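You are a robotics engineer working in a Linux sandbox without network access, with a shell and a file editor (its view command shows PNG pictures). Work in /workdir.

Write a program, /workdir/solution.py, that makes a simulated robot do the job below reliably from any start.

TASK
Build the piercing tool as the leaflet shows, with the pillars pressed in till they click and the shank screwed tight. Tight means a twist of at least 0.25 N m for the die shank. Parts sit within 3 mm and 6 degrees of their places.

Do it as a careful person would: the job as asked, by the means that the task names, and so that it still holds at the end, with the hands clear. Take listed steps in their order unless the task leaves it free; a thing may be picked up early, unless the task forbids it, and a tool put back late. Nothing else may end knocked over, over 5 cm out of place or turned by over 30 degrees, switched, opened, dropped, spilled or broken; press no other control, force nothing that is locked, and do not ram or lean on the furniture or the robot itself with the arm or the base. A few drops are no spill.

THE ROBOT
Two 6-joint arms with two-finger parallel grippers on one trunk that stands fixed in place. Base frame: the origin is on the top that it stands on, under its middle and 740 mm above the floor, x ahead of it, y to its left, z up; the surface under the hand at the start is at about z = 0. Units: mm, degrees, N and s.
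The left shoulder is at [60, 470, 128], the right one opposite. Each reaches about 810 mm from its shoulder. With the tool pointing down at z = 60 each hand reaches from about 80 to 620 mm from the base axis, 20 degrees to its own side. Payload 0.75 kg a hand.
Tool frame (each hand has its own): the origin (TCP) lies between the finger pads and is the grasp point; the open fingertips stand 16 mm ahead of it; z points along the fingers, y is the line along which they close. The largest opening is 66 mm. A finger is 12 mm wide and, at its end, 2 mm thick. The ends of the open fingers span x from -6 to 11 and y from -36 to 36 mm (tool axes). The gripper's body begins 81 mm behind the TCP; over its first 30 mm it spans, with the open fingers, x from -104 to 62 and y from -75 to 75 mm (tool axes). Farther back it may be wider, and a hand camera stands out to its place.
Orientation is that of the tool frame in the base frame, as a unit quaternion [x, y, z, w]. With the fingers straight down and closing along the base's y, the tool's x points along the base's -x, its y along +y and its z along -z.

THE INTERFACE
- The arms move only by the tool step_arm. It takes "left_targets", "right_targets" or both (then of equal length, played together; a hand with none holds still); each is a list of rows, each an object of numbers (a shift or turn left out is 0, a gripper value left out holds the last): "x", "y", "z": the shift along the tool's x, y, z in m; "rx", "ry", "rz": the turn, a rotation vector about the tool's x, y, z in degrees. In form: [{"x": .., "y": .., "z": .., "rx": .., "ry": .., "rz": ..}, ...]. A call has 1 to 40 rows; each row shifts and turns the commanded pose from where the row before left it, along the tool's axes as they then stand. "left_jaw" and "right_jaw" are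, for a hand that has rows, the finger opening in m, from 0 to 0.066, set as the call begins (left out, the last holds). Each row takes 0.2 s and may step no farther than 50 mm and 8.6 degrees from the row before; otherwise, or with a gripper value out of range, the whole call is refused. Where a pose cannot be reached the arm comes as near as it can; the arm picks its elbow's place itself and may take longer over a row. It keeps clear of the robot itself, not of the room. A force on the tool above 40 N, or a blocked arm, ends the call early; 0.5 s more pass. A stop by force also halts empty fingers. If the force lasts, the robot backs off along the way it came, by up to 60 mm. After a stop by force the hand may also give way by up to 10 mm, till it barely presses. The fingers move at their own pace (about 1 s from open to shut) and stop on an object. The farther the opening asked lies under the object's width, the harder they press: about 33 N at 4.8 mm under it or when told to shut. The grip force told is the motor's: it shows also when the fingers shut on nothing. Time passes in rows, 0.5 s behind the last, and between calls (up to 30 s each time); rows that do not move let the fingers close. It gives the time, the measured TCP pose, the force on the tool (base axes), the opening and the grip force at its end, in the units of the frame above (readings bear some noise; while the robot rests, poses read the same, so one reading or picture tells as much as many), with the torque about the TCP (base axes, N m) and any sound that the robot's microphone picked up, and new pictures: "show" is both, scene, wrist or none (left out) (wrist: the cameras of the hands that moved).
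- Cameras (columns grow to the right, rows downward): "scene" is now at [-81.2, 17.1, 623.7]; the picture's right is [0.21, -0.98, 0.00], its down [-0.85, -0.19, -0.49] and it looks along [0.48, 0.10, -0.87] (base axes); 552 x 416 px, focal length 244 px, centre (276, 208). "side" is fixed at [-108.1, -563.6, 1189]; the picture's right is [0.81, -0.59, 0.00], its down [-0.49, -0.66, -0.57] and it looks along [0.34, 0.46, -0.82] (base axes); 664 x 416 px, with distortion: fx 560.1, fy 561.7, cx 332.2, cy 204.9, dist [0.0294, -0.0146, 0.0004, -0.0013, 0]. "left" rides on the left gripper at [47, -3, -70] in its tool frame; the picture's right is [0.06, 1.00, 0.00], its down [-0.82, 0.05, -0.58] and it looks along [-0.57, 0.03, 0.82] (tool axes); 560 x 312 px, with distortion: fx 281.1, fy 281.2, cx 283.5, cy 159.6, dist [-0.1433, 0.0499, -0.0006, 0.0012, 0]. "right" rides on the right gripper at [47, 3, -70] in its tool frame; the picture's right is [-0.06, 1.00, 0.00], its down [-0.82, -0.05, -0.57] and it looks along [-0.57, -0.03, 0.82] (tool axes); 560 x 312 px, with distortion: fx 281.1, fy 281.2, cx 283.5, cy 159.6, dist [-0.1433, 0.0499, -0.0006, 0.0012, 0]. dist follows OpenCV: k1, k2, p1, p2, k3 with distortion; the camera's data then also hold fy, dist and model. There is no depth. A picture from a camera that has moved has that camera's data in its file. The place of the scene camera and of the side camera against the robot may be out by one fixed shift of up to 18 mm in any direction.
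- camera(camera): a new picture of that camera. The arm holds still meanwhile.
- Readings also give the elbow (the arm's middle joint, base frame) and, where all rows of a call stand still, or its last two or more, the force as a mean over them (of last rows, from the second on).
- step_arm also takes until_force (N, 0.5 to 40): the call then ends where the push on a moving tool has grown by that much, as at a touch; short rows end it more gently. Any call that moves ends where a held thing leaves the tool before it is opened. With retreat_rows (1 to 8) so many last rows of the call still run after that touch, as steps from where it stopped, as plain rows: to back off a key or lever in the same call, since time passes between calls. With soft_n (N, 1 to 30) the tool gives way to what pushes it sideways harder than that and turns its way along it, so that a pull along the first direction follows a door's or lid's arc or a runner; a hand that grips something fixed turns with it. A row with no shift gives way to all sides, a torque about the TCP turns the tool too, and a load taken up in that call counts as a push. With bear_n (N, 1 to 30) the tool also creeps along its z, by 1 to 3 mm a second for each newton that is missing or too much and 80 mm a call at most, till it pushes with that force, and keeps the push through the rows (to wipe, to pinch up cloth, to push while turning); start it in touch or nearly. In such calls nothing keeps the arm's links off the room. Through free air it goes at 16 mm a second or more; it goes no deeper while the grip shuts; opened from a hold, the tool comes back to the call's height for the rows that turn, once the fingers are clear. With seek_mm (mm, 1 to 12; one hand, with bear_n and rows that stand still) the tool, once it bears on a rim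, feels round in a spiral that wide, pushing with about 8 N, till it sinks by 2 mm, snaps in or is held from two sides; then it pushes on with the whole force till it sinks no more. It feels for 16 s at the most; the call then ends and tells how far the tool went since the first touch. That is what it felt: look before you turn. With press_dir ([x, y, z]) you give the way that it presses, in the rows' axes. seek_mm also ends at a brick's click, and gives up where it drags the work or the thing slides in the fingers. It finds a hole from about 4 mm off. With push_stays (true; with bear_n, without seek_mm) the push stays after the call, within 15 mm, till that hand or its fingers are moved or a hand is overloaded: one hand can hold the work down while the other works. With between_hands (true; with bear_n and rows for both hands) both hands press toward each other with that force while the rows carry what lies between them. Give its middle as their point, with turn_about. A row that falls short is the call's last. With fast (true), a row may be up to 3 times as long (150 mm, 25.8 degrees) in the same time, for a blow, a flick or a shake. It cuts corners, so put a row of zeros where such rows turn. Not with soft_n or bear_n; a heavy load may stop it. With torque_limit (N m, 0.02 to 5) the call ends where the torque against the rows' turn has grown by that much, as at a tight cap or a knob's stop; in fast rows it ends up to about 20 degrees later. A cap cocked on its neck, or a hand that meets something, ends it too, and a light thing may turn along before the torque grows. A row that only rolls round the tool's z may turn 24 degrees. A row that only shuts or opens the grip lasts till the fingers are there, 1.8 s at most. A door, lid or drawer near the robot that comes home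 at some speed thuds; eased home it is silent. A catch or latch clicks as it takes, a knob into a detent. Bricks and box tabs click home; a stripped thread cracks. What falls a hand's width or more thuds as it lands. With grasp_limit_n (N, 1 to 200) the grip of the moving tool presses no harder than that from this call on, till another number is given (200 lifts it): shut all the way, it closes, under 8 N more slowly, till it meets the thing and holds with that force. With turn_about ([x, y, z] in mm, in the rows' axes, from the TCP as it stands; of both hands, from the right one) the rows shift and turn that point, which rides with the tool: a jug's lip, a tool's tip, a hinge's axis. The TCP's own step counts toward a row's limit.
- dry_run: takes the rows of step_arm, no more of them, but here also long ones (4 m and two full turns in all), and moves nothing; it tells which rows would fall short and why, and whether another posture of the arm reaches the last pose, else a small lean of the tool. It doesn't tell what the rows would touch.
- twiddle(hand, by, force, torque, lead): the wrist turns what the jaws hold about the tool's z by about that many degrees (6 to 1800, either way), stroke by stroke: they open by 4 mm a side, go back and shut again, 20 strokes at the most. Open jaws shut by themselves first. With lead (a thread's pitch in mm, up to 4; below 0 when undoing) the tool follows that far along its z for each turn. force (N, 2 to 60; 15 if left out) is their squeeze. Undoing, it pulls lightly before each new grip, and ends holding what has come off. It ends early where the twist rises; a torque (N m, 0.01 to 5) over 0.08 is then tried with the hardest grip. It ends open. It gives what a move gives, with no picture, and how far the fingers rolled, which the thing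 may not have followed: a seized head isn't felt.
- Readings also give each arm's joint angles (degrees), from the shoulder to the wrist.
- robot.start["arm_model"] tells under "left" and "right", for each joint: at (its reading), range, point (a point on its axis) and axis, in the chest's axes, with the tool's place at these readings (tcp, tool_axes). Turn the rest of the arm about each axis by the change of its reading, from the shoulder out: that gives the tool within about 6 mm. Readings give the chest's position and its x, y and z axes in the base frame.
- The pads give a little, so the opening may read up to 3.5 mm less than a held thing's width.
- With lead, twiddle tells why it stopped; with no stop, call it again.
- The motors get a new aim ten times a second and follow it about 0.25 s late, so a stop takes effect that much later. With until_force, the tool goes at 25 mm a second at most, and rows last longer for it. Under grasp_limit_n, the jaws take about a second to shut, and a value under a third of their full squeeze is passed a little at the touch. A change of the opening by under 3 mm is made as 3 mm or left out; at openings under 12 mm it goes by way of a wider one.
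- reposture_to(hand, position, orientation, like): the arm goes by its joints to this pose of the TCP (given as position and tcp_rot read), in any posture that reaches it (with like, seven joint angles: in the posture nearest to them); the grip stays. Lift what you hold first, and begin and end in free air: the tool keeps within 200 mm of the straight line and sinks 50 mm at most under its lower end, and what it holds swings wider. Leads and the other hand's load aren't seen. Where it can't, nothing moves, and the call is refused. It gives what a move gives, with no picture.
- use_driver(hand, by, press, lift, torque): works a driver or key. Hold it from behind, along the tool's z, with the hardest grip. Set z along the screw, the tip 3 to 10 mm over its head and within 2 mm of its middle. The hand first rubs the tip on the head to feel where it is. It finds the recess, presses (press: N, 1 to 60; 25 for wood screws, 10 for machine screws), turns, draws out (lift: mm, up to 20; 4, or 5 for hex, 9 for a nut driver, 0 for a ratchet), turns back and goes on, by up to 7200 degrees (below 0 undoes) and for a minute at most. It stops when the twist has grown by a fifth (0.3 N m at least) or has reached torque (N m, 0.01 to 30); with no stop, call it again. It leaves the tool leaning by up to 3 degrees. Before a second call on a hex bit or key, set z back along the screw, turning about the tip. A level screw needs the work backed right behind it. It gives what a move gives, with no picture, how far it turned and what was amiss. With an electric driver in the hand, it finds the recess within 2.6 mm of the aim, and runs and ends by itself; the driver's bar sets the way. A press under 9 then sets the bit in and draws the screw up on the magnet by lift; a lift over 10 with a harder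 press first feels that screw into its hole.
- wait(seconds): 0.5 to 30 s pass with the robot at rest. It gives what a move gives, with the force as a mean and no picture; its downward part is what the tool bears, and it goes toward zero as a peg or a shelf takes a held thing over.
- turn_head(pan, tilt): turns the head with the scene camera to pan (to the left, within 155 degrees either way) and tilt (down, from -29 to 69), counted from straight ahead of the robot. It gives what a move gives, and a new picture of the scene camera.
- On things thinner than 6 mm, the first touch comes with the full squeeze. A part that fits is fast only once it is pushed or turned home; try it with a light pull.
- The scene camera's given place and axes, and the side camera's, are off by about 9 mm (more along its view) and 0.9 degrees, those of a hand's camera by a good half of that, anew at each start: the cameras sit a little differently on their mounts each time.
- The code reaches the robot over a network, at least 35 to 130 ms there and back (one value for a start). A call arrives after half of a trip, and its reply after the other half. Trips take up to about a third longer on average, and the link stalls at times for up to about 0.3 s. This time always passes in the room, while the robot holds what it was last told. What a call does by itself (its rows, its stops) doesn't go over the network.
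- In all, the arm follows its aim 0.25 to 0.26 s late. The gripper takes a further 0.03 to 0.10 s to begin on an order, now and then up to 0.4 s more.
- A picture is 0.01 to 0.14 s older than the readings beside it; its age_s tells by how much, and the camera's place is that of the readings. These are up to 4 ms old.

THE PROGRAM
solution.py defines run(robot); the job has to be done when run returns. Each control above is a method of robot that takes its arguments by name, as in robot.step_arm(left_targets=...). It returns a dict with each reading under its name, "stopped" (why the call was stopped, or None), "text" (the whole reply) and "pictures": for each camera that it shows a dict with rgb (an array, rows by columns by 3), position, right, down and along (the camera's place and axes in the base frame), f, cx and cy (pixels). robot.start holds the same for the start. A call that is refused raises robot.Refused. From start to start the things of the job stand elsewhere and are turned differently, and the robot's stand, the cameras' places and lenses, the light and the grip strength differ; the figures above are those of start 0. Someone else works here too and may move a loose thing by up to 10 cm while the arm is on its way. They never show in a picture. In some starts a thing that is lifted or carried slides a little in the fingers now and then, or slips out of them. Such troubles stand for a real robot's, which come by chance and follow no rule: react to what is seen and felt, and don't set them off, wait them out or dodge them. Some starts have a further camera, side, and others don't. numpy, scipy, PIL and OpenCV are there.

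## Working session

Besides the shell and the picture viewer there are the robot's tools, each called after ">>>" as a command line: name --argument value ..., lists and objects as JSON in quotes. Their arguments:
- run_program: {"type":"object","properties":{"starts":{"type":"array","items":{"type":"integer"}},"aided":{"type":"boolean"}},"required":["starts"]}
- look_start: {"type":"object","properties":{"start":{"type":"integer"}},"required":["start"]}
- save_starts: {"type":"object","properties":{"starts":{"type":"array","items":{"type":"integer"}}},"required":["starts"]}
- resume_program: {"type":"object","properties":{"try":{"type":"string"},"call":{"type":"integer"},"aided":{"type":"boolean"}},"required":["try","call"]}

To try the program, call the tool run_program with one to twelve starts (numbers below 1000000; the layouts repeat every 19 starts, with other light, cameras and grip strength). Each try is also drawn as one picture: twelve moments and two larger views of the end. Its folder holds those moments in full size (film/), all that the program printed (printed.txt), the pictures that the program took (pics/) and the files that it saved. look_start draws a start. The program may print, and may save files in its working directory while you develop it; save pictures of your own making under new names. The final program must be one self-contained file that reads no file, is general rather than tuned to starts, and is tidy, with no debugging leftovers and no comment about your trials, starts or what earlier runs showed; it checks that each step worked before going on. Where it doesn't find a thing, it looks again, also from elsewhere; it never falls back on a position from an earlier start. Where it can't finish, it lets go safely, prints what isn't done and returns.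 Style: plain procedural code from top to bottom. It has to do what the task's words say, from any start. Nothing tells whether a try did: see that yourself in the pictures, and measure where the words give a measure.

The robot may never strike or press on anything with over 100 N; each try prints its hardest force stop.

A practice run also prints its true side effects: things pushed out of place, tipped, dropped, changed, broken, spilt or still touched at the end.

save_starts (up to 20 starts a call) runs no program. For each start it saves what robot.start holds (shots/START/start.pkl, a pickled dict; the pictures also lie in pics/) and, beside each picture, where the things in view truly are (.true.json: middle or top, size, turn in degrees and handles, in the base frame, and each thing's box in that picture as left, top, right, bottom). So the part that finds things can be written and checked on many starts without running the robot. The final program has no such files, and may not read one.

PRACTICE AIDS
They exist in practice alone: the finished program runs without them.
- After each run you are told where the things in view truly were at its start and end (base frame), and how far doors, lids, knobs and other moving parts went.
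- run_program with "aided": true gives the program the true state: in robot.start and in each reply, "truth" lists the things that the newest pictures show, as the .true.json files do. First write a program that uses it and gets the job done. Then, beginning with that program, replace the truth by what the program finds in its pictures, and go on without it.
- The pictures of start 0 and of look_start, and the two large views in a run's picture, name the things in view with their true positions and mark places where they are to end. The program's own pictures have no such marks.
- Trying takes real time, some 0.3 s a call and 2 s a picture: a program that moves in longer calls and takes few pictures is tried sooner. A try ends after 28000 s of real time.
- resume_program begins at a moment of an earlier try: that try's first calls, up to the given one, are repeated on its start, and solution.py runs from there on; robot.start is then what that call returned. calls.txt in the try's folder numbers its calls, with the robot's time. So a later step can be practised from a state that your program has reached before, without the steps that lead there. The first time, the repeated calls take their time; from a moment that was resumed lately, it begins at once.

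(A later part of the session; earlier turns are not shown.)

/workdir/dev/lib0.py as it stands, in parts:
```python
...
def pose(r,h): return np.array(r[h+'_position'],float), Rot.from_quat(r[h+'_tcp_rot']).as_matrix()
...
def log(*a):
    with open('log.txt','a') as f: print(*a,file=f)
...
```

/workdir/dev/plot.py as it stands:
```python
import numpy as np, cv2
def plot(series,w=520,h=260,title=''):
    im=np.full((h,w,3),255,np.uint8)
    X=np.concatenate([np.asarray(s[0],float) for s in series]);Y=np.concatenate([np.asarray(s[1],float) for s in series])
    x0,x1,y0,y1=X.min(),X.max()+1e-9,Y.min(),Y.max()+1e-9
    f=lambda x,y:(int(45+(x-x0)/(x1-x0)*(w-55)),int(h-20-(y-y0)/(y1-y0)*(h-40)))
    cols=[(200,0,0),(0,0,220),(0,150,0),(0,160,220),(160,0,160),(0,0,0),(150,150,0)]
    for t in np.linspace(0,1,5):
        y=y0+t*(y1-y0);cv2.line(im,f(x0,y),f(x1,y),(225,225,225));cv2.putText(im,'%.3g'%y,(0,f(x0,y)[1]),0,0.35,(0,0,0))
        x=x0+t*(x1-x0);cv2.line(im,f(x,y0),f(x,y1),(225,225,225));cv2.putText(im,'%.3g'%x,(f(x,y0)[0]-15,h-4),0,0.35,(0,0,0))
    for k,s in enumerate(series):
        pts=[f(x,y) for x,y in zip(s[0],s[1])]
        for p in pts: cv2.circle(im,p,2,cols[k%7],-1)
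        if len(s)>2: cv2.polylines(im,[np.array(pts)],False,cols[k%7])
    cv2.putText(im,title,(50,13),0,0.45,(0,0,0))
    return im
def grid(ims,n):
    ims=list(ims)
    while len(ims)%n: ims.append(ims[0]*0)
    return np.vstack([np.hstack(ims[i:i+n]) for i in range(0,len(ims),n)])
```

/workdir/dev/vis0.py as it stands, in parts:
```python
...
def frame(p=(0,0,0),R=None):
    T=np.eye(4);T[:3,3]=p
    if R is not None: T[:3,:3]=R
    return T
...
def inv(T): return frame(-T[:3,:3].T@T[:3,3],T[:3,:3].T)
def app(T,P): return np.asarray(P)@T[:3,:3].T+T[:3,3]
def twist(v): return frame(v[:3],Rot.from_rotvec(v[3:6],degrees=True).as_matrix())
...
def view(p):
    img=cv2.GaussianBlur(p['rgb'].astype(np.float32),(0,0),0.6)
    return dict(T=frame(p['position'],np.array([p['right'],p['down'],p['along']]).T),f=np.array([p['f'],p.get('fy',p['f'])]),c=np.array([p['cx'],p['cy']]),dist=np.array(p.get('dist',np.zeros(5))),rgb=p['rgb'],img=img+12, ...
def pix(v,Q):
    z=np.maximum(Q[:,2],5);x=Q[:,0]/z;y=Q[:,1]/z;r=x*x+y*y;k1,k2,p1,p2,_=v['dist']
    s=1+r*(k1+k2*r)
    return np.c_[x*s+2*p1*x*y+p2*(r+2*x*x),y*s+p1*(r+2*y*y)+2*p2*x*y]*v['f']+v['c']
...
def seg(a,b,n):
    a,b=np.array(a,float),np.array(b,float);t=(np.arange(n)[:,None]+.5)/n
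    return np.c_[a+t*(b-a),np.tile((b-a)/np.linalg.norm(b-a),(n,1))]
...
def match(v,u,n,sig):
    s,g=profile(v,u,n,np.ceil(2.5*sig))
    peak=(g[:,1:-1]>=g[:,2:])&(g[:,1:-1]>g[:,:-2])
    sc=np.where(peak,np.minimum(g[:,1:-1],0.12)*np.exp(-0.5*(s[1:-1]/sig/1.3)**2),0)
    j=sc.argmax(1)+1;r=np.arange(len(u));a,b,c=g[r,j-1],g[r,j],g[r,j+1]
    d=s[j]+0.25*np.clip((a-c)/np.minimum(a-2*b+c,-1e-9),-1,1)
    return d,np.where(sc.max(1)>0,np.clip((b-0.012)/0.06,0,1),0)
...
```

View /workdir/v/a.png

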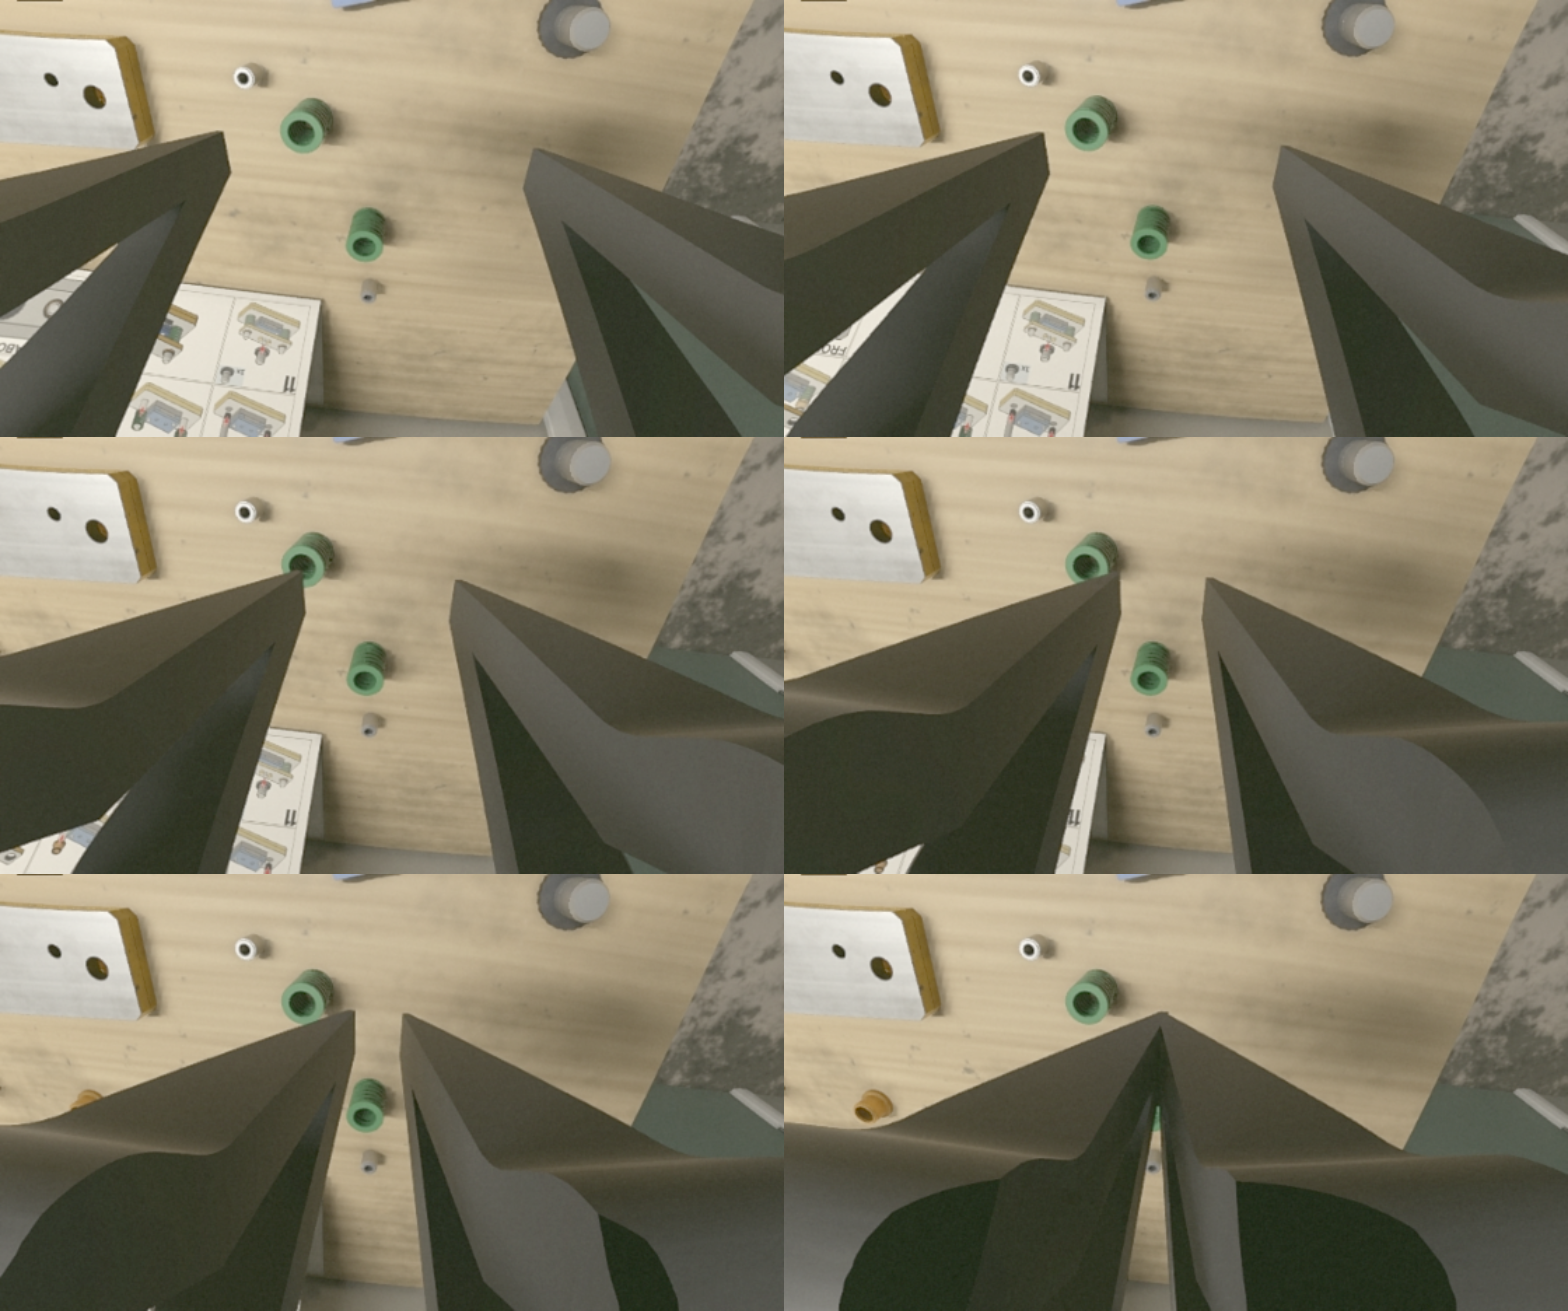

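```bash
cd /workdir/dev; cat > t.py <<'E'
from lib0 import *
import json,glob
st=pickle.load(open('../shots/0/start.pkl','rb'))
print([ (j['range'],j['at']) for j in st['arm_model']['left']['joints']] if 'joints' in st['arm_model']['left'] else st['arm_model']['left'])
print([ (j['range']) for j in st['arm_model']['right']['joints']] if 'joints' in st['arm_model']['right'] else '')
print({k:v for k,v in st.items() if k.startswith('left')})
print({k:v for k,v in st['pictures']['left'].items() if k!='rgb'})
for s in range(19):
    T=json.load(open(f'../shots/{s}/pics/000_scene.true.json'))['things']
    d=lambda t:(int(np.hypot(t['centre'][0]-60,t['centre'][1]-470)),int(np.hypot(t['centre'][0]-60,t['centre'][1]+470)))
    print(s,' '.join('%s%s'%(t['name'].split()[1][:3],'%d/%d'%d(t)) for t in T), 'yaw',T[0]['yaw'],'maxx',max(t['centre'][0] for t in T))
for s in range(6):
  st=pickle.load(open(f'../shots/{s}/start.pkl','rb'))
  for h in('left','right'):
    p,R=pose(st,h);c=st['pictures'][h]
    print(s,h,R.T@(np.array(c['position'])-p),(R.T@c['along']).round(3)*100,(R.T@c['right']).round(3)*100)
E
python t.py
```

```text
{'at': [52.55, 19.61, 0.0, 66.04, 0.06, 95.63, 52.13], 'range': [[-175.0, 175.0], [-104.0, 70.0], [0.0, 0.0], [2.0, 178.0], [-175.0, 175.0], [-105.0, 126.0], [-175.0, 175.0]], 'point': [[60.0, 470.0, -48.0], [60.0, 470.0, 0.0], [60.0, 470.0, 0.0], [155.3, 345.5, 262.7], [276.6, 187.2, 277.8], [337.2, 108.1, 285.4], [335.7, 109.8, 180.7]], 'axis': [[0.0, 0.0, -1.0], [0.7939, 0.6081, 0.0], [0.0, 0.0, 0.0], [0.7939, 0.6081, 0.0], [-0.6063, 0.7916, -0.0759], [0.7939, 0.608, -0.0011], [0.0144, -0.017, 0.9998]], 'slides': [False, False, False, False, False, False, False], 'tcp': [334.4, 111.5, 85.7], 'tool_axes': [[-0.9999, 0.0065, 0.0137], [0.0067, 0.9998, 0.0169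], [-0.0136, 0.017, -0.9998]]}

{'left_position': [334.5, 111.6, 213.8], 'left_tcp_rot': [0.004, 1.0, 0.009, -0.007], 'left_wrist_force': [0.7, -0.6, 0.2], 'left_moment': [-0.03, 0.0, 0.04], 'left_grip_width': 66.1, 'left_finger_force': 0.1, 'left_joint angles': [52.6, 19.6, 0.0, 66.0, 0.1, 95.6, 52.1], 'left_elbow': [155.0, 346.0, 390.9]}
{'position': array([288.6, 108. , 284.8]), 'right': array([-0.05,  1.  ,  0.02]), 'down': array([0.82, 0.03, 0.56]), 'along': array([ 0.56,  0.04, -0.83]), 'f': 281.1, 'cx': 283.5, 'cy': 159.6, 'fy': 281.2, 'dist': array([-0.14,  0.05, -0.  ,  0.  ,  0.  ]), 'model': 'radial', 'age_s': 0.099}
0 sho498/617 blo272/684 bri443/852 pla605/380 pin608/502 but375/799 spr405/612 bus839/458 pun602/421 pin648/464 but756/432 spr321/695 bus627/636 pun571/722 sha168/950 pil634/530 yaw -94.0 maxx 499.0
1 sho549/551 blo361/601 bri265/750 pla602/362 pin698/499 but491/886 spr376/762 bus639/636 pun624/416 pin738/469 but385/707 spr426/846 bus805/334 pun716/373 sha210/906 pil724/535 yaw -88.0 maxx 517.0
2 sho533/573 blo433/985 bri491/748 pla329/732 pin716/515 but594/602 spr488/516 bus556/660 pun814/436 pin755/486 but647/631 spr352/877 bus495/469 pun741/380 sha384/760 pil743/552 yaw -88.0 maxx 497.0
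3 sho376/728 blo445/1086 bri180/854 pla312/629 pin521/635 but595/551 spr250/925 bus506/760 pun564/510 pin557/596 but461/887 spr325/1041 bus192/764 pun491/858 sha384/932 pil553/662 yaw -98.0 maxx 506.0
4 sho496/620 blo237/775 bri357/891 pla455/502 pin642/504 but378/580 spr432/781 bus637/632 pun348/807 pin679/466 but551/657 spr589/680 bus719/328 pun564/414 sha313/971 pil672/531 yaw -92.0 maxx 487.0
5 sho554/556 blo363/684 bri497/783 pla557/412 pin718/453 but641/594 spr186/788 bus792/333 pun440/526 pin756/421 but559/670 spr271/763 bus843/514 pun827/397 sha391/838 pil745/487 yaw -92.0 maxx 519.0
6 sho297/689 blo379/980 bri374/788 pla575/372 pin677/432 but519/669 spr443/676 bus758/240 pun638/589 pin722/406 but341/874 spr221/838 bus591/553 pun523/525 sha515/597 pil690/471 yaw -26.0 maxx 454.0
7 sho523/616 blo296/906 bri345/618 pla459/498 pin717/489 but664/334 spr433/778 bus740/333 pun622/491 pin756/459 but840/462 spr417/978 bus627/408 pun869/370 sha181/821 pil744/525 yaw -78.0 maxx 475.0
8 sho463/645 blo291/856 bri192/781 pla554/451 pin641/551 but331/1016 spr370/899 bus499/744 pun586/724 pin680/519 but294/678 spr205/935 bus708/365 pun715/450 sha425/846 pil667/585 yaw -83.0 maxx 512.0
9 sho594/570 blo158/872 bri430/700 pla355/622 pin686/521 but755/368 spr304/914 bus503/624 pun562/702 pin725/490 but699/318 spr288/847 bus817/459 pun469/495 sha217/763 pil714/556 yaw -176.0 maxx 482.0
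10 sho522/624 blo466/481 bri349/730 pla439/586 pin694/501 but236/783 spr267/918 bus848/560 pun652/544 pin731/467 but526/451 spr343/835 bus586/452 pun592/693 sha336/634 pil725/533 yaw 64.0 maxx 560.0
11 sho441/655 blo270/1023 bri334/903 pla363/590 pin594/529 but262/946 spr198/753 bus743/411 pun439/774 pin631/489 but506/434 spr260/752 bus669/311 pun513/451 sha361/813 pil624/553 yaw -83.0 maxx 419.0
12 sho532/577 blo242/839 bri413/809 pla515/444 pin673/500 but605/694 spr446/716 bus818/481 pun669/630 pin716/475 but346/661 spr399/932 bus585/421 pun776/423 sha357/703 pil690/539 yaw 24.0 maxx 508.0
13 sho553/618 blo276/718 bri370/751 pla390/565 pin670/440 but782/493 spr274/881 bus475/489 pun710/537 pin712/407 but582/389 spr410/893 bus527/477 pun641/338 sha435/806 pil690/474 yaw 74.0 maxx 470.0
14 sho652/299 blo272/717 bri385/778 pla405/610 pin705/469 but654/591 spr529/581 bus528/473 pun462/495 pin751/451 but620/495 spr338/720 bus745/280 pun610/436 sha569/651 pil715/513 yaw 108.0 maxx 468.0
15 sho535/558 blo310/727 bri382/744 pla494/459 pin674/466 but448/748 spr252/699 bus640/342 pun605/411 pin713/430 but677/584 spr351/873 bus603/636 pun816/384 sha342/615 pil701/497 yaw -89.0 maxx 479.0
16 sho485/593 blo320/677 bri255/850 pla479/481 pin686/462 but355/599 spr421/813 bus797/358 pun766/295 pin727/430 but614/561 spr188/787 bus640/374 pun733/263 sha362/759 pil711/496 yaw -96.0 maxx 429.0
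17 sho477/618 blo308/954 bri356/777 pla339/610 pin655/443 but527/439 spr306/732 bus681/267 pun658/586 pin698/409 but473/503 spr273/717 bus838/432 pun448/503 sha238/702 pil676/476 yaw -112.0 maxx 467.0
18 sho514/603 blo370/573 bri163/834 pla657/353 pin673/489 but818/429 spr471/791 bus411/769 pun769/347 pin710/454 but832/305 spr303/820 bus375/623 pun634/330 sha506/469 pil703/520 yaw -66.0 maxx 457.0
0 left [ 46.86  -2.7  -70.41] [-57.4   3.5  81.8] [ 6.2 99.8  0.1]
0 right [ 47.01   2.89 -70.2 ] [-57.4  -3.3  81.8] [-5.9 99.8 -0.1]
1 left [ 47.38  -2.36 -70.6 ] [-57.4   3.5  81.8] [ 6.1 99.8  0. ]
1 right [ 47.11   2.79 -70.5 ] [-57.4  -3.4  81.8] [-6.  99.8 -0.1]
2 left [ 47.48  -3.31 -70.71] [-57.4   3.3  81.8] [ 6.  99.8  0.2]
2 right [ 47.56   3.05 -70.3 ] [-57.3  -3.5  81.9] [-5.9 99.8  0.1]
3 left [ 47.38  -2.31 -70.46] [-57.4   3.3  81.8] [ 5.8 99.8  0. ]
3 right [ 47.22   2.77 -70.18] [-57.5  -3.4  81.8] [-6.1 99.8 -0.1]
4 left [ 43.82  -2.21 -65.94] [-57.6   3.5  81.7] [ 6.1 99.8  0.1]
4 right [ 47.13   2.94 -70.79] [-57.5  -3.4  81.7] [-5.9 99.8  0.1]
5 left [ 47.38  -2.36 -70.8 ] [-57.5   3.5  81.8] [ 6.1 99.8 -0.1]
5 right [ 47.12   2.68 -70.8 ] [-57.4  -3.3  81.8] [-5.9 99.8 -0.1]
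```

```bash
cd /workdir/dev; cat > t.py <<'E'
from lib0 import *
st=pickle.load(open('../shots/0/start.pkl','rb'))
print({k:v.tolist() for k,v in st['pictures']['left'].items() if k in('position','right','down','dist')})
for s in range(19):
  st=pickle.load(open(f'../shots/{s}/start.pkl','rb'));o=[]
  for h in('left','right'):
    p,R=pose(st,h);c=st['pictures'][h]
    o+=[R.T@(np.array(c['position'])-p),c['f'],p]
  print(s,*o,st['pictures']['scene']['position'],st['chest position'])
L=pickle.load(open('../runs/008_start1/log.pkl','rb'))
for h in('left','right'):
  A=[]
  for l in L:
    c=l['r'].get('pictures',{}).get(h)
    if c: p,R=pose(l['r'],h);A.append(R.T@(np.array(c['position'])-p))
  print(np.mean(A,0),np.std(A,0),np.ptp(A,axis=0))
print(L[5]['r']['text'])
E
python t.py
```

```text
{'position': [288.6, 108.0, 284.8], 'right': [-0.0536, 0.9984, 0.0179], 'down': [0.8247, 0.034, 0.5647], 'dist': [-0.1433, 0.0499, -0.0006, 0.0012, 0.0]}
0 [ 46.86  -2.7  -70.41] 281.1 [334.5 111.6 213.8] [ 47.01   2.89 -70.2 ] 281.1 [ 365.8 -199.2  214.6] [-81.2  17.1 623.7] [0.2, 0.0, 127.9]
1 [ 47.38  -2.36 -70.6 ] 281.1 [346.   65.8 212.9] [ 47.11   2.79 -70.5 ] 281.1 [ 339.6 -243.1  250.2] [-78.7   7.9 624.5] [-0.1, -0.1, 127.8]
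2 [ 47.48  -3.31 -70.71] 281.1 [320.7 148.7 214.6] [ 47.56   3.05 -70.3 ] 281.1 [ 323.9 -137.3  214.1] [-77.3  19.5 627.6] [0.0, -0.1, 127.9]
3 [ 47.38  -2.31 -70.46] 281.1 [329.  493.8 297.9] [ 47.22   2.77 -70.18] 281.1 [ 394.9 -469.8  202.4] [-80.3  29.1 627.5] [-0.1, -0.1, 127.8]
4 [ 43.82  -2.21 -65.94] 281.1 [330.3 125.3 214.2] [ 47.13   2.94 -70.79] 281.1 [ 316.6 -156.3  264.7] [-80.4  13.  623.8] [0.1, -0.1, 128.2]
5 [ 47.38  -2.36 -70.8 ] 281.1 [344.9  71.3 212.8] [ 47.12   2.68 -70.8 ] 281.1 [ 353.8 -220.9  214.7] [-72.    5.5 630.8] [0.1, 0.1, 128.1]
6 [ 47.97  -3.35 -70.7 ] 281.1 [325.8 136.8 215.5] [ 47.48   2.84 -70.79] 281.1 [ 319.1 -150.3  258.3] [-81.5   8.9 622.2] [-0.1, 0.0, 128.0]
7 [ 47.51  -3.34 -70.71] 281.1 [325.4 136.6 250.8] [ 47.52   3.13 -70.89] 281.1 [ 368.4 -195.2  214.6] [-77.6   7.2 625.5] [0.2, 0.0, 128.0]
8 [ 47.62  -3.   -70.39] 281.1 [358.2 214.8 214.8] [ 47.62   3.11 -70.4 ] 281.1 [274.9 -84.7 263.6] [-65.9  15.6 638.8] [-0.0, -0.1, 128.0]
9 [ 46.67  -2.74 -70.6 ] 281.1 [326.4 134.9 268.2] [ 47.27   2.7  -70.7 ] 281.1 [ 324.6 -138.4  246.3] [-82.2   7.6 621.6] [0.2, 0.0, 128.0]
10 [ 47.33  -3.44 -70.8 ] 281.1 [324.7 138.6 215.2] [ 47.61   2.86 -70.4 ] 281.1 [274.1 -87.6 274.3] [-79.3   9.7 624.2] [-0.1, 0.1, 128.1]
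11 [ 47.24  -3.16 -70.6 ] 281.1 [304.2 181.3 289.9] [ 47.36   2.84 -70.49] 281.1 [ 335.9 -103.3  214.3] [-81.3  23.5 625.1] [0.1, 0.1, 128.1]
12 [ 46.98  -2.44 -70.9 ] 281.1 [324.6 139.  239.8] [ 47.07   2.74 -70.8 ] 281.1 [ 317.  -153.7  215.3] [-74.7   6.3 628.2] [-0.1, -0.0, 127.9]
13 [ 47.18  -2.5  -70.8 ] 281.1 [316.7 157.3 254.9] [ 47.07   2.89 -70.91] 281.1 [340.6 -87.6 214.1] [-71.8   7.4 631.1] [-0.1, 0.0, 127.9]
14 [ 47.41  -3.59 -70.67] 281.1 [394.8 470.4 210.4] [ 47.26   2.98 -70.49] 281.1 [ 332.7 -293.   216.5] [-73.5  10.5 629.7] [-0.0, 0.0, 128.2]
15 [ 47.64  -2.46 -70.48] 281.1 [335.2 107.9 214.4] [ 47.26   3.04 -70.4 ] 281.1 [ 320.8 -144.6  215.5] [-80.6   7.3 622.9] [0.0, -0.1, 128.0]
16 [ 47.63  -2.99 -70.89] 281.1 [373.3 187.1 215.3] [ 47.24   2.6  -70.68] 281.1 [ 268.8 -102.2  268.5] [-69.9  -4.7 632.8] [-0.0, 0.1, 127.9]
17 [ 47.67  -2.71 -70.7 ] 281.1 [326.7 133.4 214.9] [ 47.08   2.79 -70.69] 281.1 [ 309.9 -167.6  242.6] [-85.1  12.9 619.8] [0.0, 0.0, 128.1]
18 [ 47.01  -3.13 -70.71] 281.1 [326.7 132.3 213.6] [ 47.07   2.8  -70.61] 281.1 [ 329.7 -126.2  261.7] [-81.9   6.1 621.7] [0.0, 0.1, 128.1]
[ 47.33  -2.55 -70.63] [0.28 0.19 0.14] [1.5  0.87 0.54]
[ 47.16   2.8  -70.52] [0.18 0.18 0.16] [0.84 0.7  0.77]
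time: 11.9
left_position: [344.1, 13.7, 99.7]
left_tcp_rot: [0.765, 0.644, 0.002, -0.013]
left_wrist_force: [-3.4, 4.3, -0.5]
left_mean force: [-2.62, 4.19, -0.68]
left_moment: [0.01, 0.02, 0.04]
left_grip_width: 66.0
left_finger_force: 0.1
left_joint angles: [58.1, 41.5, 0.0, 51.1, -0.1, 89.0, -41.7]
left_elbow: [189.0, 263.1, 313.1]
right_position: [300.5, -449.3, 245.5]
right_tcp_rot: [0.0, 1.0, -0.001, -0.01]
right_wrist_force: [1.0, 0.0, 0.1]
right_mean force: [1.49, 0.44, 0.64]
right_moment: [-0.01, 0.05, -0.04]
right_grip_width: 66.0
right_finger_force: 0.1
right_joint angles: [4.9, -21.4, 0.0, 108.3, 0.0, 94.3, 4.8]
right_elbow: [6.0, -474.9, 429.0]
left joints allow a turn about the tool's z of: [130.0, -210.0]
chest position: [-0.1, -0.1, 127.8]
chest axes: [[1.0, 0.0, 0.0], [0.0, 1.0, 0.0], [0.0, 0.0, 1.0]]
head pan, tilt: [5.5, 60.3]
```

```bash
cd /workdir/dev; cat > f1.py <<'E'
from lib0 import *
from vis0 import *
from plot import *
from scipy.optimize import least_squares
# finger model bundle adjustment
V=[]
for s in range(19):
    st=pickle.load(open(f'../shots/{s}/start.pkl','rb'))
    for h in('left','right'):
        v=view(st['pictures'][h]);V.append(dict(v=v,M=inv(frame(*pose(st,h)))@v['T'],w=st[h+'_grip_width'],k=(s,h)))
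L=pickle.load(open('../runs/008_start1/log.pkl','rb'))
for l in L:
    if l['tag']=='jaw' and l['r'][l['h']+'_grip_width']>15:
        h=l['h'];v=view(l['r']['pictures'][h]);V.append(dict(v=v,M=[x['M'] for x in V if x['k']==(1,h)][0],w=l['r'][h+'_grip_width'],k=(1,h)))
def model(f,w):
    E=[]
    for s in(1,-1):
        p=lambda x,y,z:(x,s*(w/2+y),z)
        E+=[seg(p(f[0]-.8,f[1],16),p(-f[0]+.8,f[1],16),8),seg(p(f[7],f[8],14),p(f[2],f[3],-20),20),seg(p(f[9],f[4],14),p(f[5],f[6],-15),20)]
    return np.vstack(E)
def proj(x,M,f):
    E=model(f,x['w']);W=inv(M);u=pix(x['v'],app(W,E[:,:3]));t=pix(x['v'],app(W,E[:,:3]+.2*E[:,3:]))-u
    return u,t[:,::-1]*[1,-1]/np.linalg.norm(t,axis=1)[:,None]
if __name__=='__main__':
    # manual first guess from start 1 left
    x66=[x for x in V if x['k']==(1,'left')]
    print([x['w'] for x in x66])
    obs={1:dict(A=[(222,131),(533,148)],B=[(230,172),(524,187)],C=[(120,437),(606,437)],D=[(0,205),(784,240)]),
         4:dict(A=[(1118-784,572-437),(1208-784,578-437)],B=[(1120-784,612-437),(1203-784,618-437)],C=[(1087-784,437),(1238-784,437)],D=[(0,668-437),(784,723-437)])}
    def res(z):
        M=x66[0]['M']@twist(z[:6]);r=list(z[3:6]*2);W=inv(M)
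        for i,o in obs.items():
            x=x66[i]
            for j,s in enumerate((-1,1)):
                P=lambda a,b,c:pix(x['v'],app(W,[[a,s*(x['w']/2+b),c]]))[0]
                A,B=P(z[6],z[7],16),P(-z[6],z[7],16);C=P(z[8],z[9],-20);D=P(z[10],z[11],-15)
                r+=[*(A-np.array(o['A'][j])/1.4),*(B-np.array(o['B'][j])/1.4)]
                for a,b,c in((B,C,o['C'][j]),(A,D,o['D'][j])):
                    c=np.array(c)/1.4;d=(b-a)/np.linalg.norm(b-a);r.append((d[0]*(c-a)[1]-d[1]*(c-a)[0])*.3)
        return np.array(r)
    s=least_squares(res,np.r_[np.zeros(6),6,0,-8,0,12,10]);print(s.x,s.fun)
E
python f1.py
```

```text
[66.0, 66.0, 49.9, 31.9, 18.0]
[  1.74   2.98  13.07  -0.05   1.01   0.59   4.83   0.45 -13.49   1.12   4.45  35.5 ] [-0.11  2.01  1.19  0.53  1.    0.05  0.5  -0.1  -3.56  0.48 -0.71 -0.43 -1.11 -0.14 -0.29  0.7   0.73 -0.07  1.1  -2.25  1.62  0.41 -0.54  0.9  -0.56 -2.27 -0.43]
```

```bash
cd /workdir/dev; cat > t.py <<'E'
from lib0 import *
from plot import *
L=pickle.load(open('../runs/008_start1/log.pkl','rb'))
ims=[]
for i in (57,60,62,103,106,108):
    l=L[i];h=l['h'];im=l['r']['pictures'][h]['rgb'][:,:,::-1]
    c=im[80:200,110:430] 
    ims.append(cv2.resize((255*(c/255.)**0.5).astype(np.uint8),None,fx=2.5,fy=2.5,interpolation=cv2.INTER_CUBIC))
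cv2.imwrite('../v/a.png',grid([ims[k] for k in(0,3,1,4,2,5)],2))
E
python t.py
```

```text
(no output)
```

View /workdir/v/a.png

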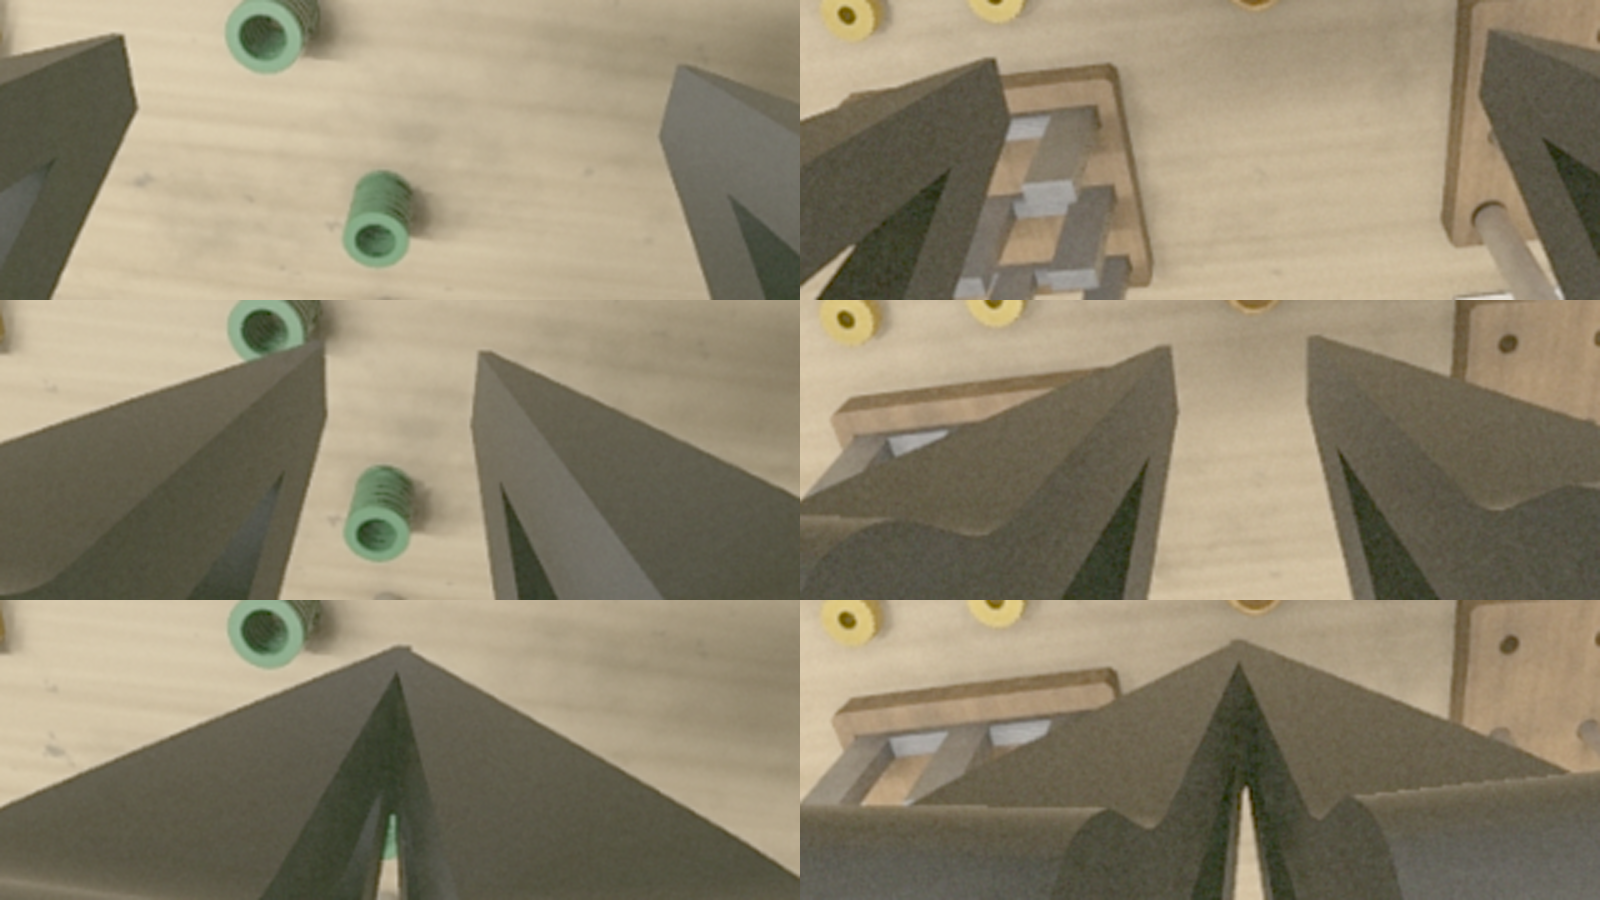

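```bash
cd /workdir/dev; cat > f2.py <<'E'
from f1 import *
def model(f,w):
    E=[]
    for s in(-1,1):
        p=lambda x,y,z:(x,s*(w/2+y),z)
        L=[(p(f[0],f[1],16),p(-f[0],f[2],16),.12,8),(p(-f[0],f[2],16),p(f[3],f[4],-20),.04,20),(p(f[5],f[6],-15),p(f[0],f[7],16),.04,20)]
        for a,b,m,n in L:
            a,b=np.array(a),np.array(b);e=seg(a+(b-a)*m,b-(b-a)*m,n);e[:,3:]*=-s;E.append(e)
    return np.vstack(E)
def proj(x,M,f):
    E=model(f,x['w']);W=inv(M);u=pix(x['v'],app(W,E[:,:3]));t=pix(x['v'],app(W,E[:,:3]+.2*E[:,3:]))-u
    return u,t[:,::-1]*[1,-1]/np.linalg.norm(t,axis=1)[:,None]
f=np.array([4.9,0.45,0.45,-13.5,1.1,4.5,35,1.8])
def coarse(x):
    v=x['v'];A=cv2.GaussianBlur(np.log(v['img'].mean(2)),(0,0),2);u,n=proj(x,x['M'],f);Q=app(inv(x['M']),model(f,x['w'])[:,:3])
    g=np.mgrid[-10:10.1:1,-10:10.1:1,-18:18.1:1.5].reshape(3,-1).T
    U=pix(v,(Q[None]-g[:,None]).reshape(-1,3)).reshape(len(g),-1,2).astype(np.float32)
    R=lambda q:cv2.remap(A,q[...,0].astype(np.float32),q[...,1].astype(np.float32),cv2.INTER_LINEAR,borderMode=cv2.BORDER_REPLICATE)
    sc=np.clip(R(U+n*1.5)-R(U-n*1.5),-.1,.5).mean(1);k=sc.argmax()
    return np.r_[g[k],0,0,0],sc[k]
K=sorted({x['k'] for x in V});D={}
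for x in V:
    if x['k'] not in D: D[x['k']],sc=coarse(x)
for sig in (4,3,2,2,1.5,1,1):
    Js=[];ds=[];ws=[];N=8+6*len(K)
    for x in V:
        d0=D[x['k']];u,n=proj(x,x['M']@twist(d0),f);d,w=match(x['v'],u,n,sig);w=w*((u>3)&(u<[556,308])).all(1)
        J=np.zeros((len(u),N));o=8+6*K.index(x['k'])
        for i in range(8): J[:,i]=((proj(x,x['M']@twist(d0),f+np.eye(8)[i]*.01)[0]-u)*n).sum(1)/.01
        for i in range(6): J[:,o+i]=((proj(x,x['M']@twist(d0+np.eye(6)[i]*.01),f)[0]-u)*n).sum(1)/.01
        Js.append(J);ds.append(d);ws.append(w)
    J=np.vstack(Js);d=np.concatenate(ds);w=np.concatenate(ws);z=np.zeros(N)
    W0=np.diag(1/np.r_[[30]*8,[3,3,6,.4,.4,.4]*len(K)]**2);z0=-np.r_[np.zeros(8),np.concatenate([D[k] for k in K])]
    for it in range(5):
        W=w/(1+((d-J@z)/(.5*sig))**2)**2/(.7*sig)**2;z=np.linalg.solve(J.T@(W[:,None]*J)+W0,J.T@(W*d)+W0@z0)
    f=f+z[:8]
    for i,k in enumerate(K): D[k]=D[k]+z[8+6*i:14+6*i]
    print(sig,f,np.median(abs(d-J@z)[w>.5]))
A=np.array([D[k] for k in K]);print(A.mean(0),A.std(0))
for k in K[:12]: print(k,D[k])
ims=[]
for x in V[:8]+V[-4:]:
    im=cv2.resize(x['v']['rgb'][:,:,::-1],None,fx=1,fy=1)
    for q in proj(x,x['M']@twist(D[x['k']]),f)[0]: cv2.circle(im,tuple((q*8).round().astype(int)),8,(0,0,255),-1,cv2.LINE_AA,3)
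    ims.append(im)
cv2.imwrite('../v/a.png',grid(ims,3))
E
python f2.py
```

```text
4 [  4.17  -0.16  -0.06 -16.09   2.98  16.25   3.05   7.34] 0.17350975641826438
3 [  4.42  -0.01   0.04 -16.84   3.4   14.43   7.24   5.42] 0.15306086073894454
2 [  4.74  -0.01   0.01 -17.37   3.47  12.57  11.89   3.33] 0.11874351135972126
2 [  4.88  -0.01   0.01 -17.55   3.49  11.58  14.62   2.5 ] 0.11341499191218896
1.5 [  4.89  -0.01  -0.01 -17.67   3.52  11.37  15.13   2.35] 0.10666896268263712
1 [  4.89  -0.01  -0.03 -17.75   3.54  11.3   15.24   2.21] 0.09507600809558323
1 [  4.88  -0.01  -0.03 -17.75   3.55  11.33  15.2    2.31] 0.0942711371554266
[ 1.13  2.78  3.49 -0.09 -0.    0.16] [3.18 2.88 7.44 0.23 0.23 0.26]
(0, 'left') [-0.84  0.18  0.4   0.17 -0.31  0.13]
(0, 'right') [ 4.3   1.44  1.11 -0.12 -0.17  0.25]
(1, 'left') [ 3.41  2.43 13.77 -0.26  0.16  0.03]
(1, 'right') [-0.58  6.    3.35  0.17 -0.13 -0.06]
(2, 'left') [ 3.85 -2.09 11.    0.27  0.3   0.42]
(2, 'right') [ 1.45  8.84  6.39 -0.3  -0.01  0.46]
(3, 'left') [ 0.38  0.79  6.93 -0.05  0.21  0.39]
(3, 'right') [ 4.46  7.14  0.68 -0.28 -0.27 -0.02]
(4, 'left') [  1.65   1.31 -15.96   0.06   0.1    0.05]
(4, 'right') [ 2.92  4.83 -3.73  0.38  0.03  0.01]
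(5, 'left') [-2.21  4.44  4.55 -0.03 -0.05 -0.04]
(5, 'right') [ 6.84 -0.52  2.47 -0.01 -0.15  0.45]
```

View /workdir/v/a.png

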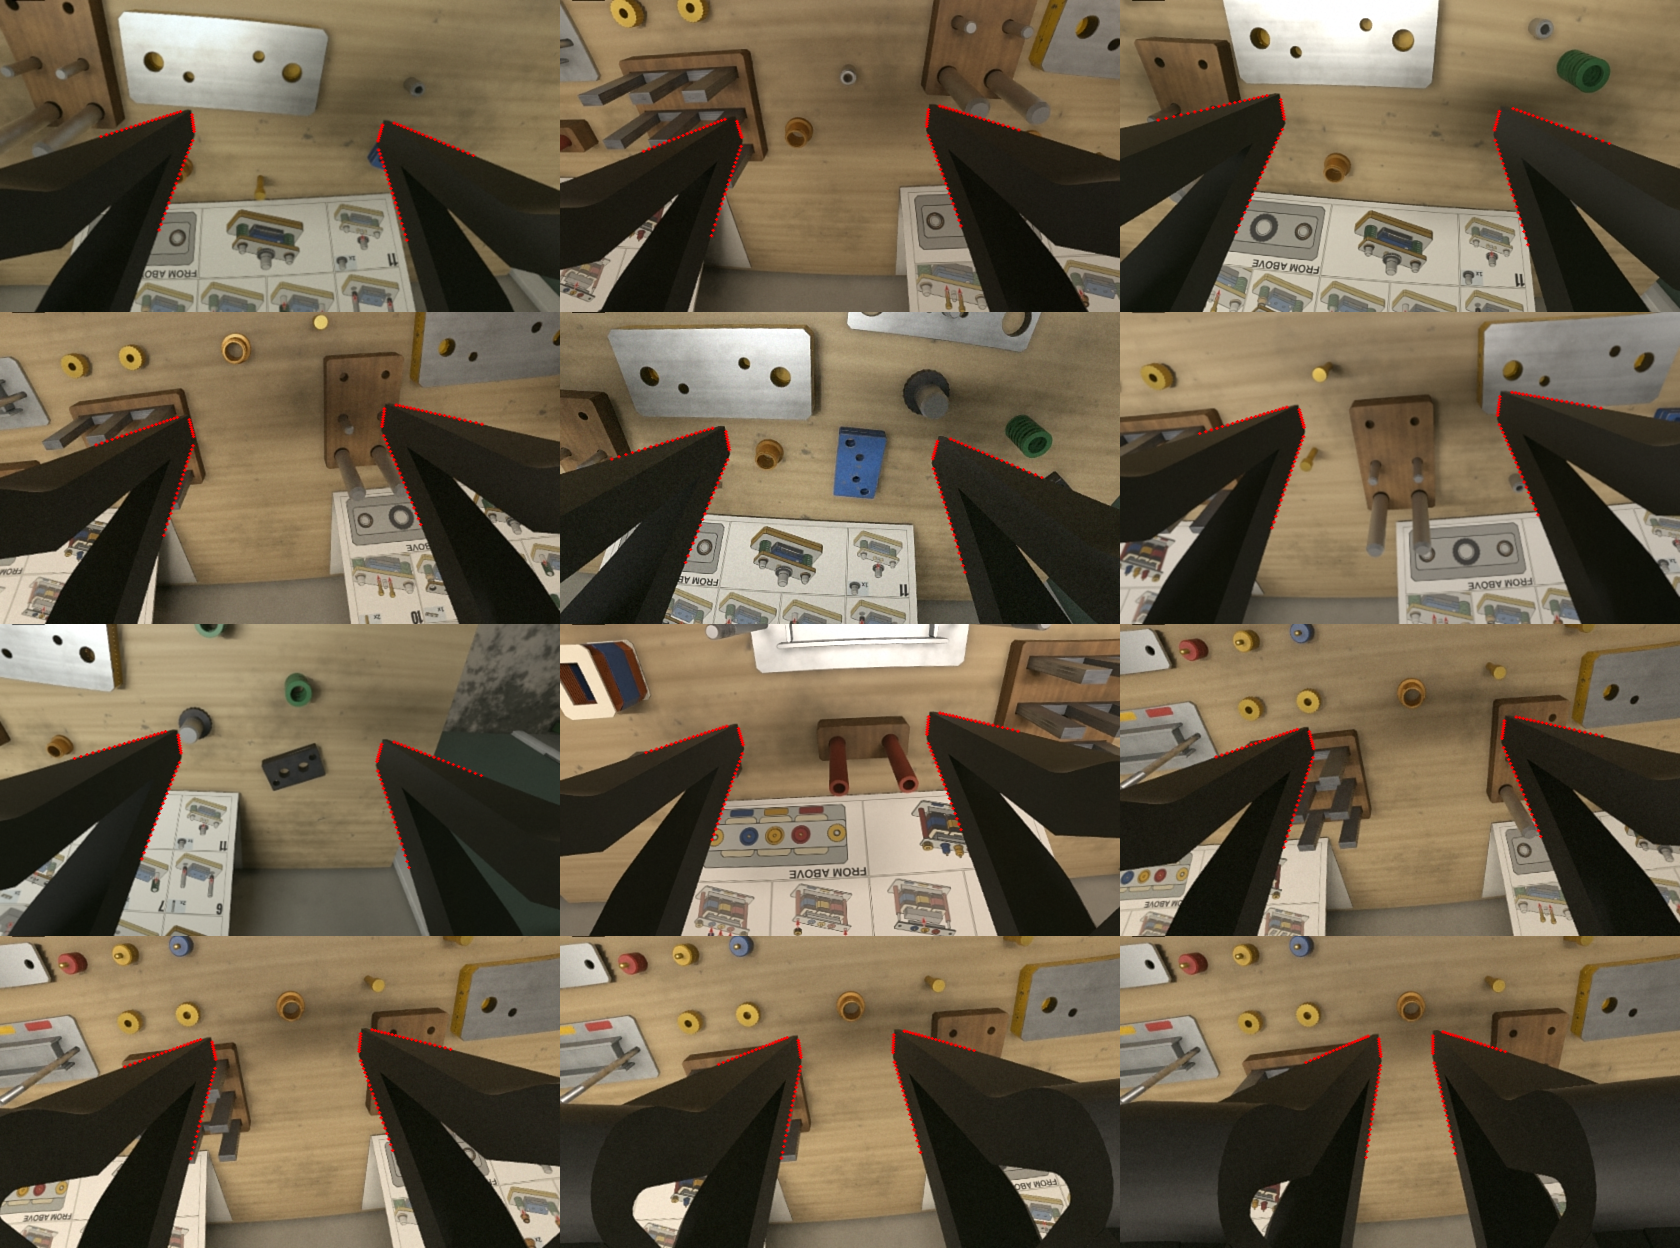

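```bash
cd /workdir/dev; cat > t.py <<'E'
from lib0 import *
from vis0 import *
from plot import *
import json
ims=[];sides=[]
for s in range(19):
    st=pickle.load(open(f'../shots/{s}/start.pkl','rb'))
    if 'side' in st['pictures']: sides.append(s)
print(sides)
for s in sides[:6]:
    st=pickle.load(open(f'../shots/{s}/start.pkl','rb'))
    im=st['pictures']['side']['rgb'][:,:,::-1].copy()
    cv2.putText(im,str(s),(5,20),0,0.7,(0,0,255),2);ims.append(cv2.resize(im,None,fx=1.25,fy=1.25))
cv2.imwrite('../v/a.png',grid(ims,2))
E
python t.py
```

```text
[0, 1, 2, 3, 4, 5, 6, 7, 8, 9, 10, 11, 12, 13, 14, 15, 16, 17, 18]
```

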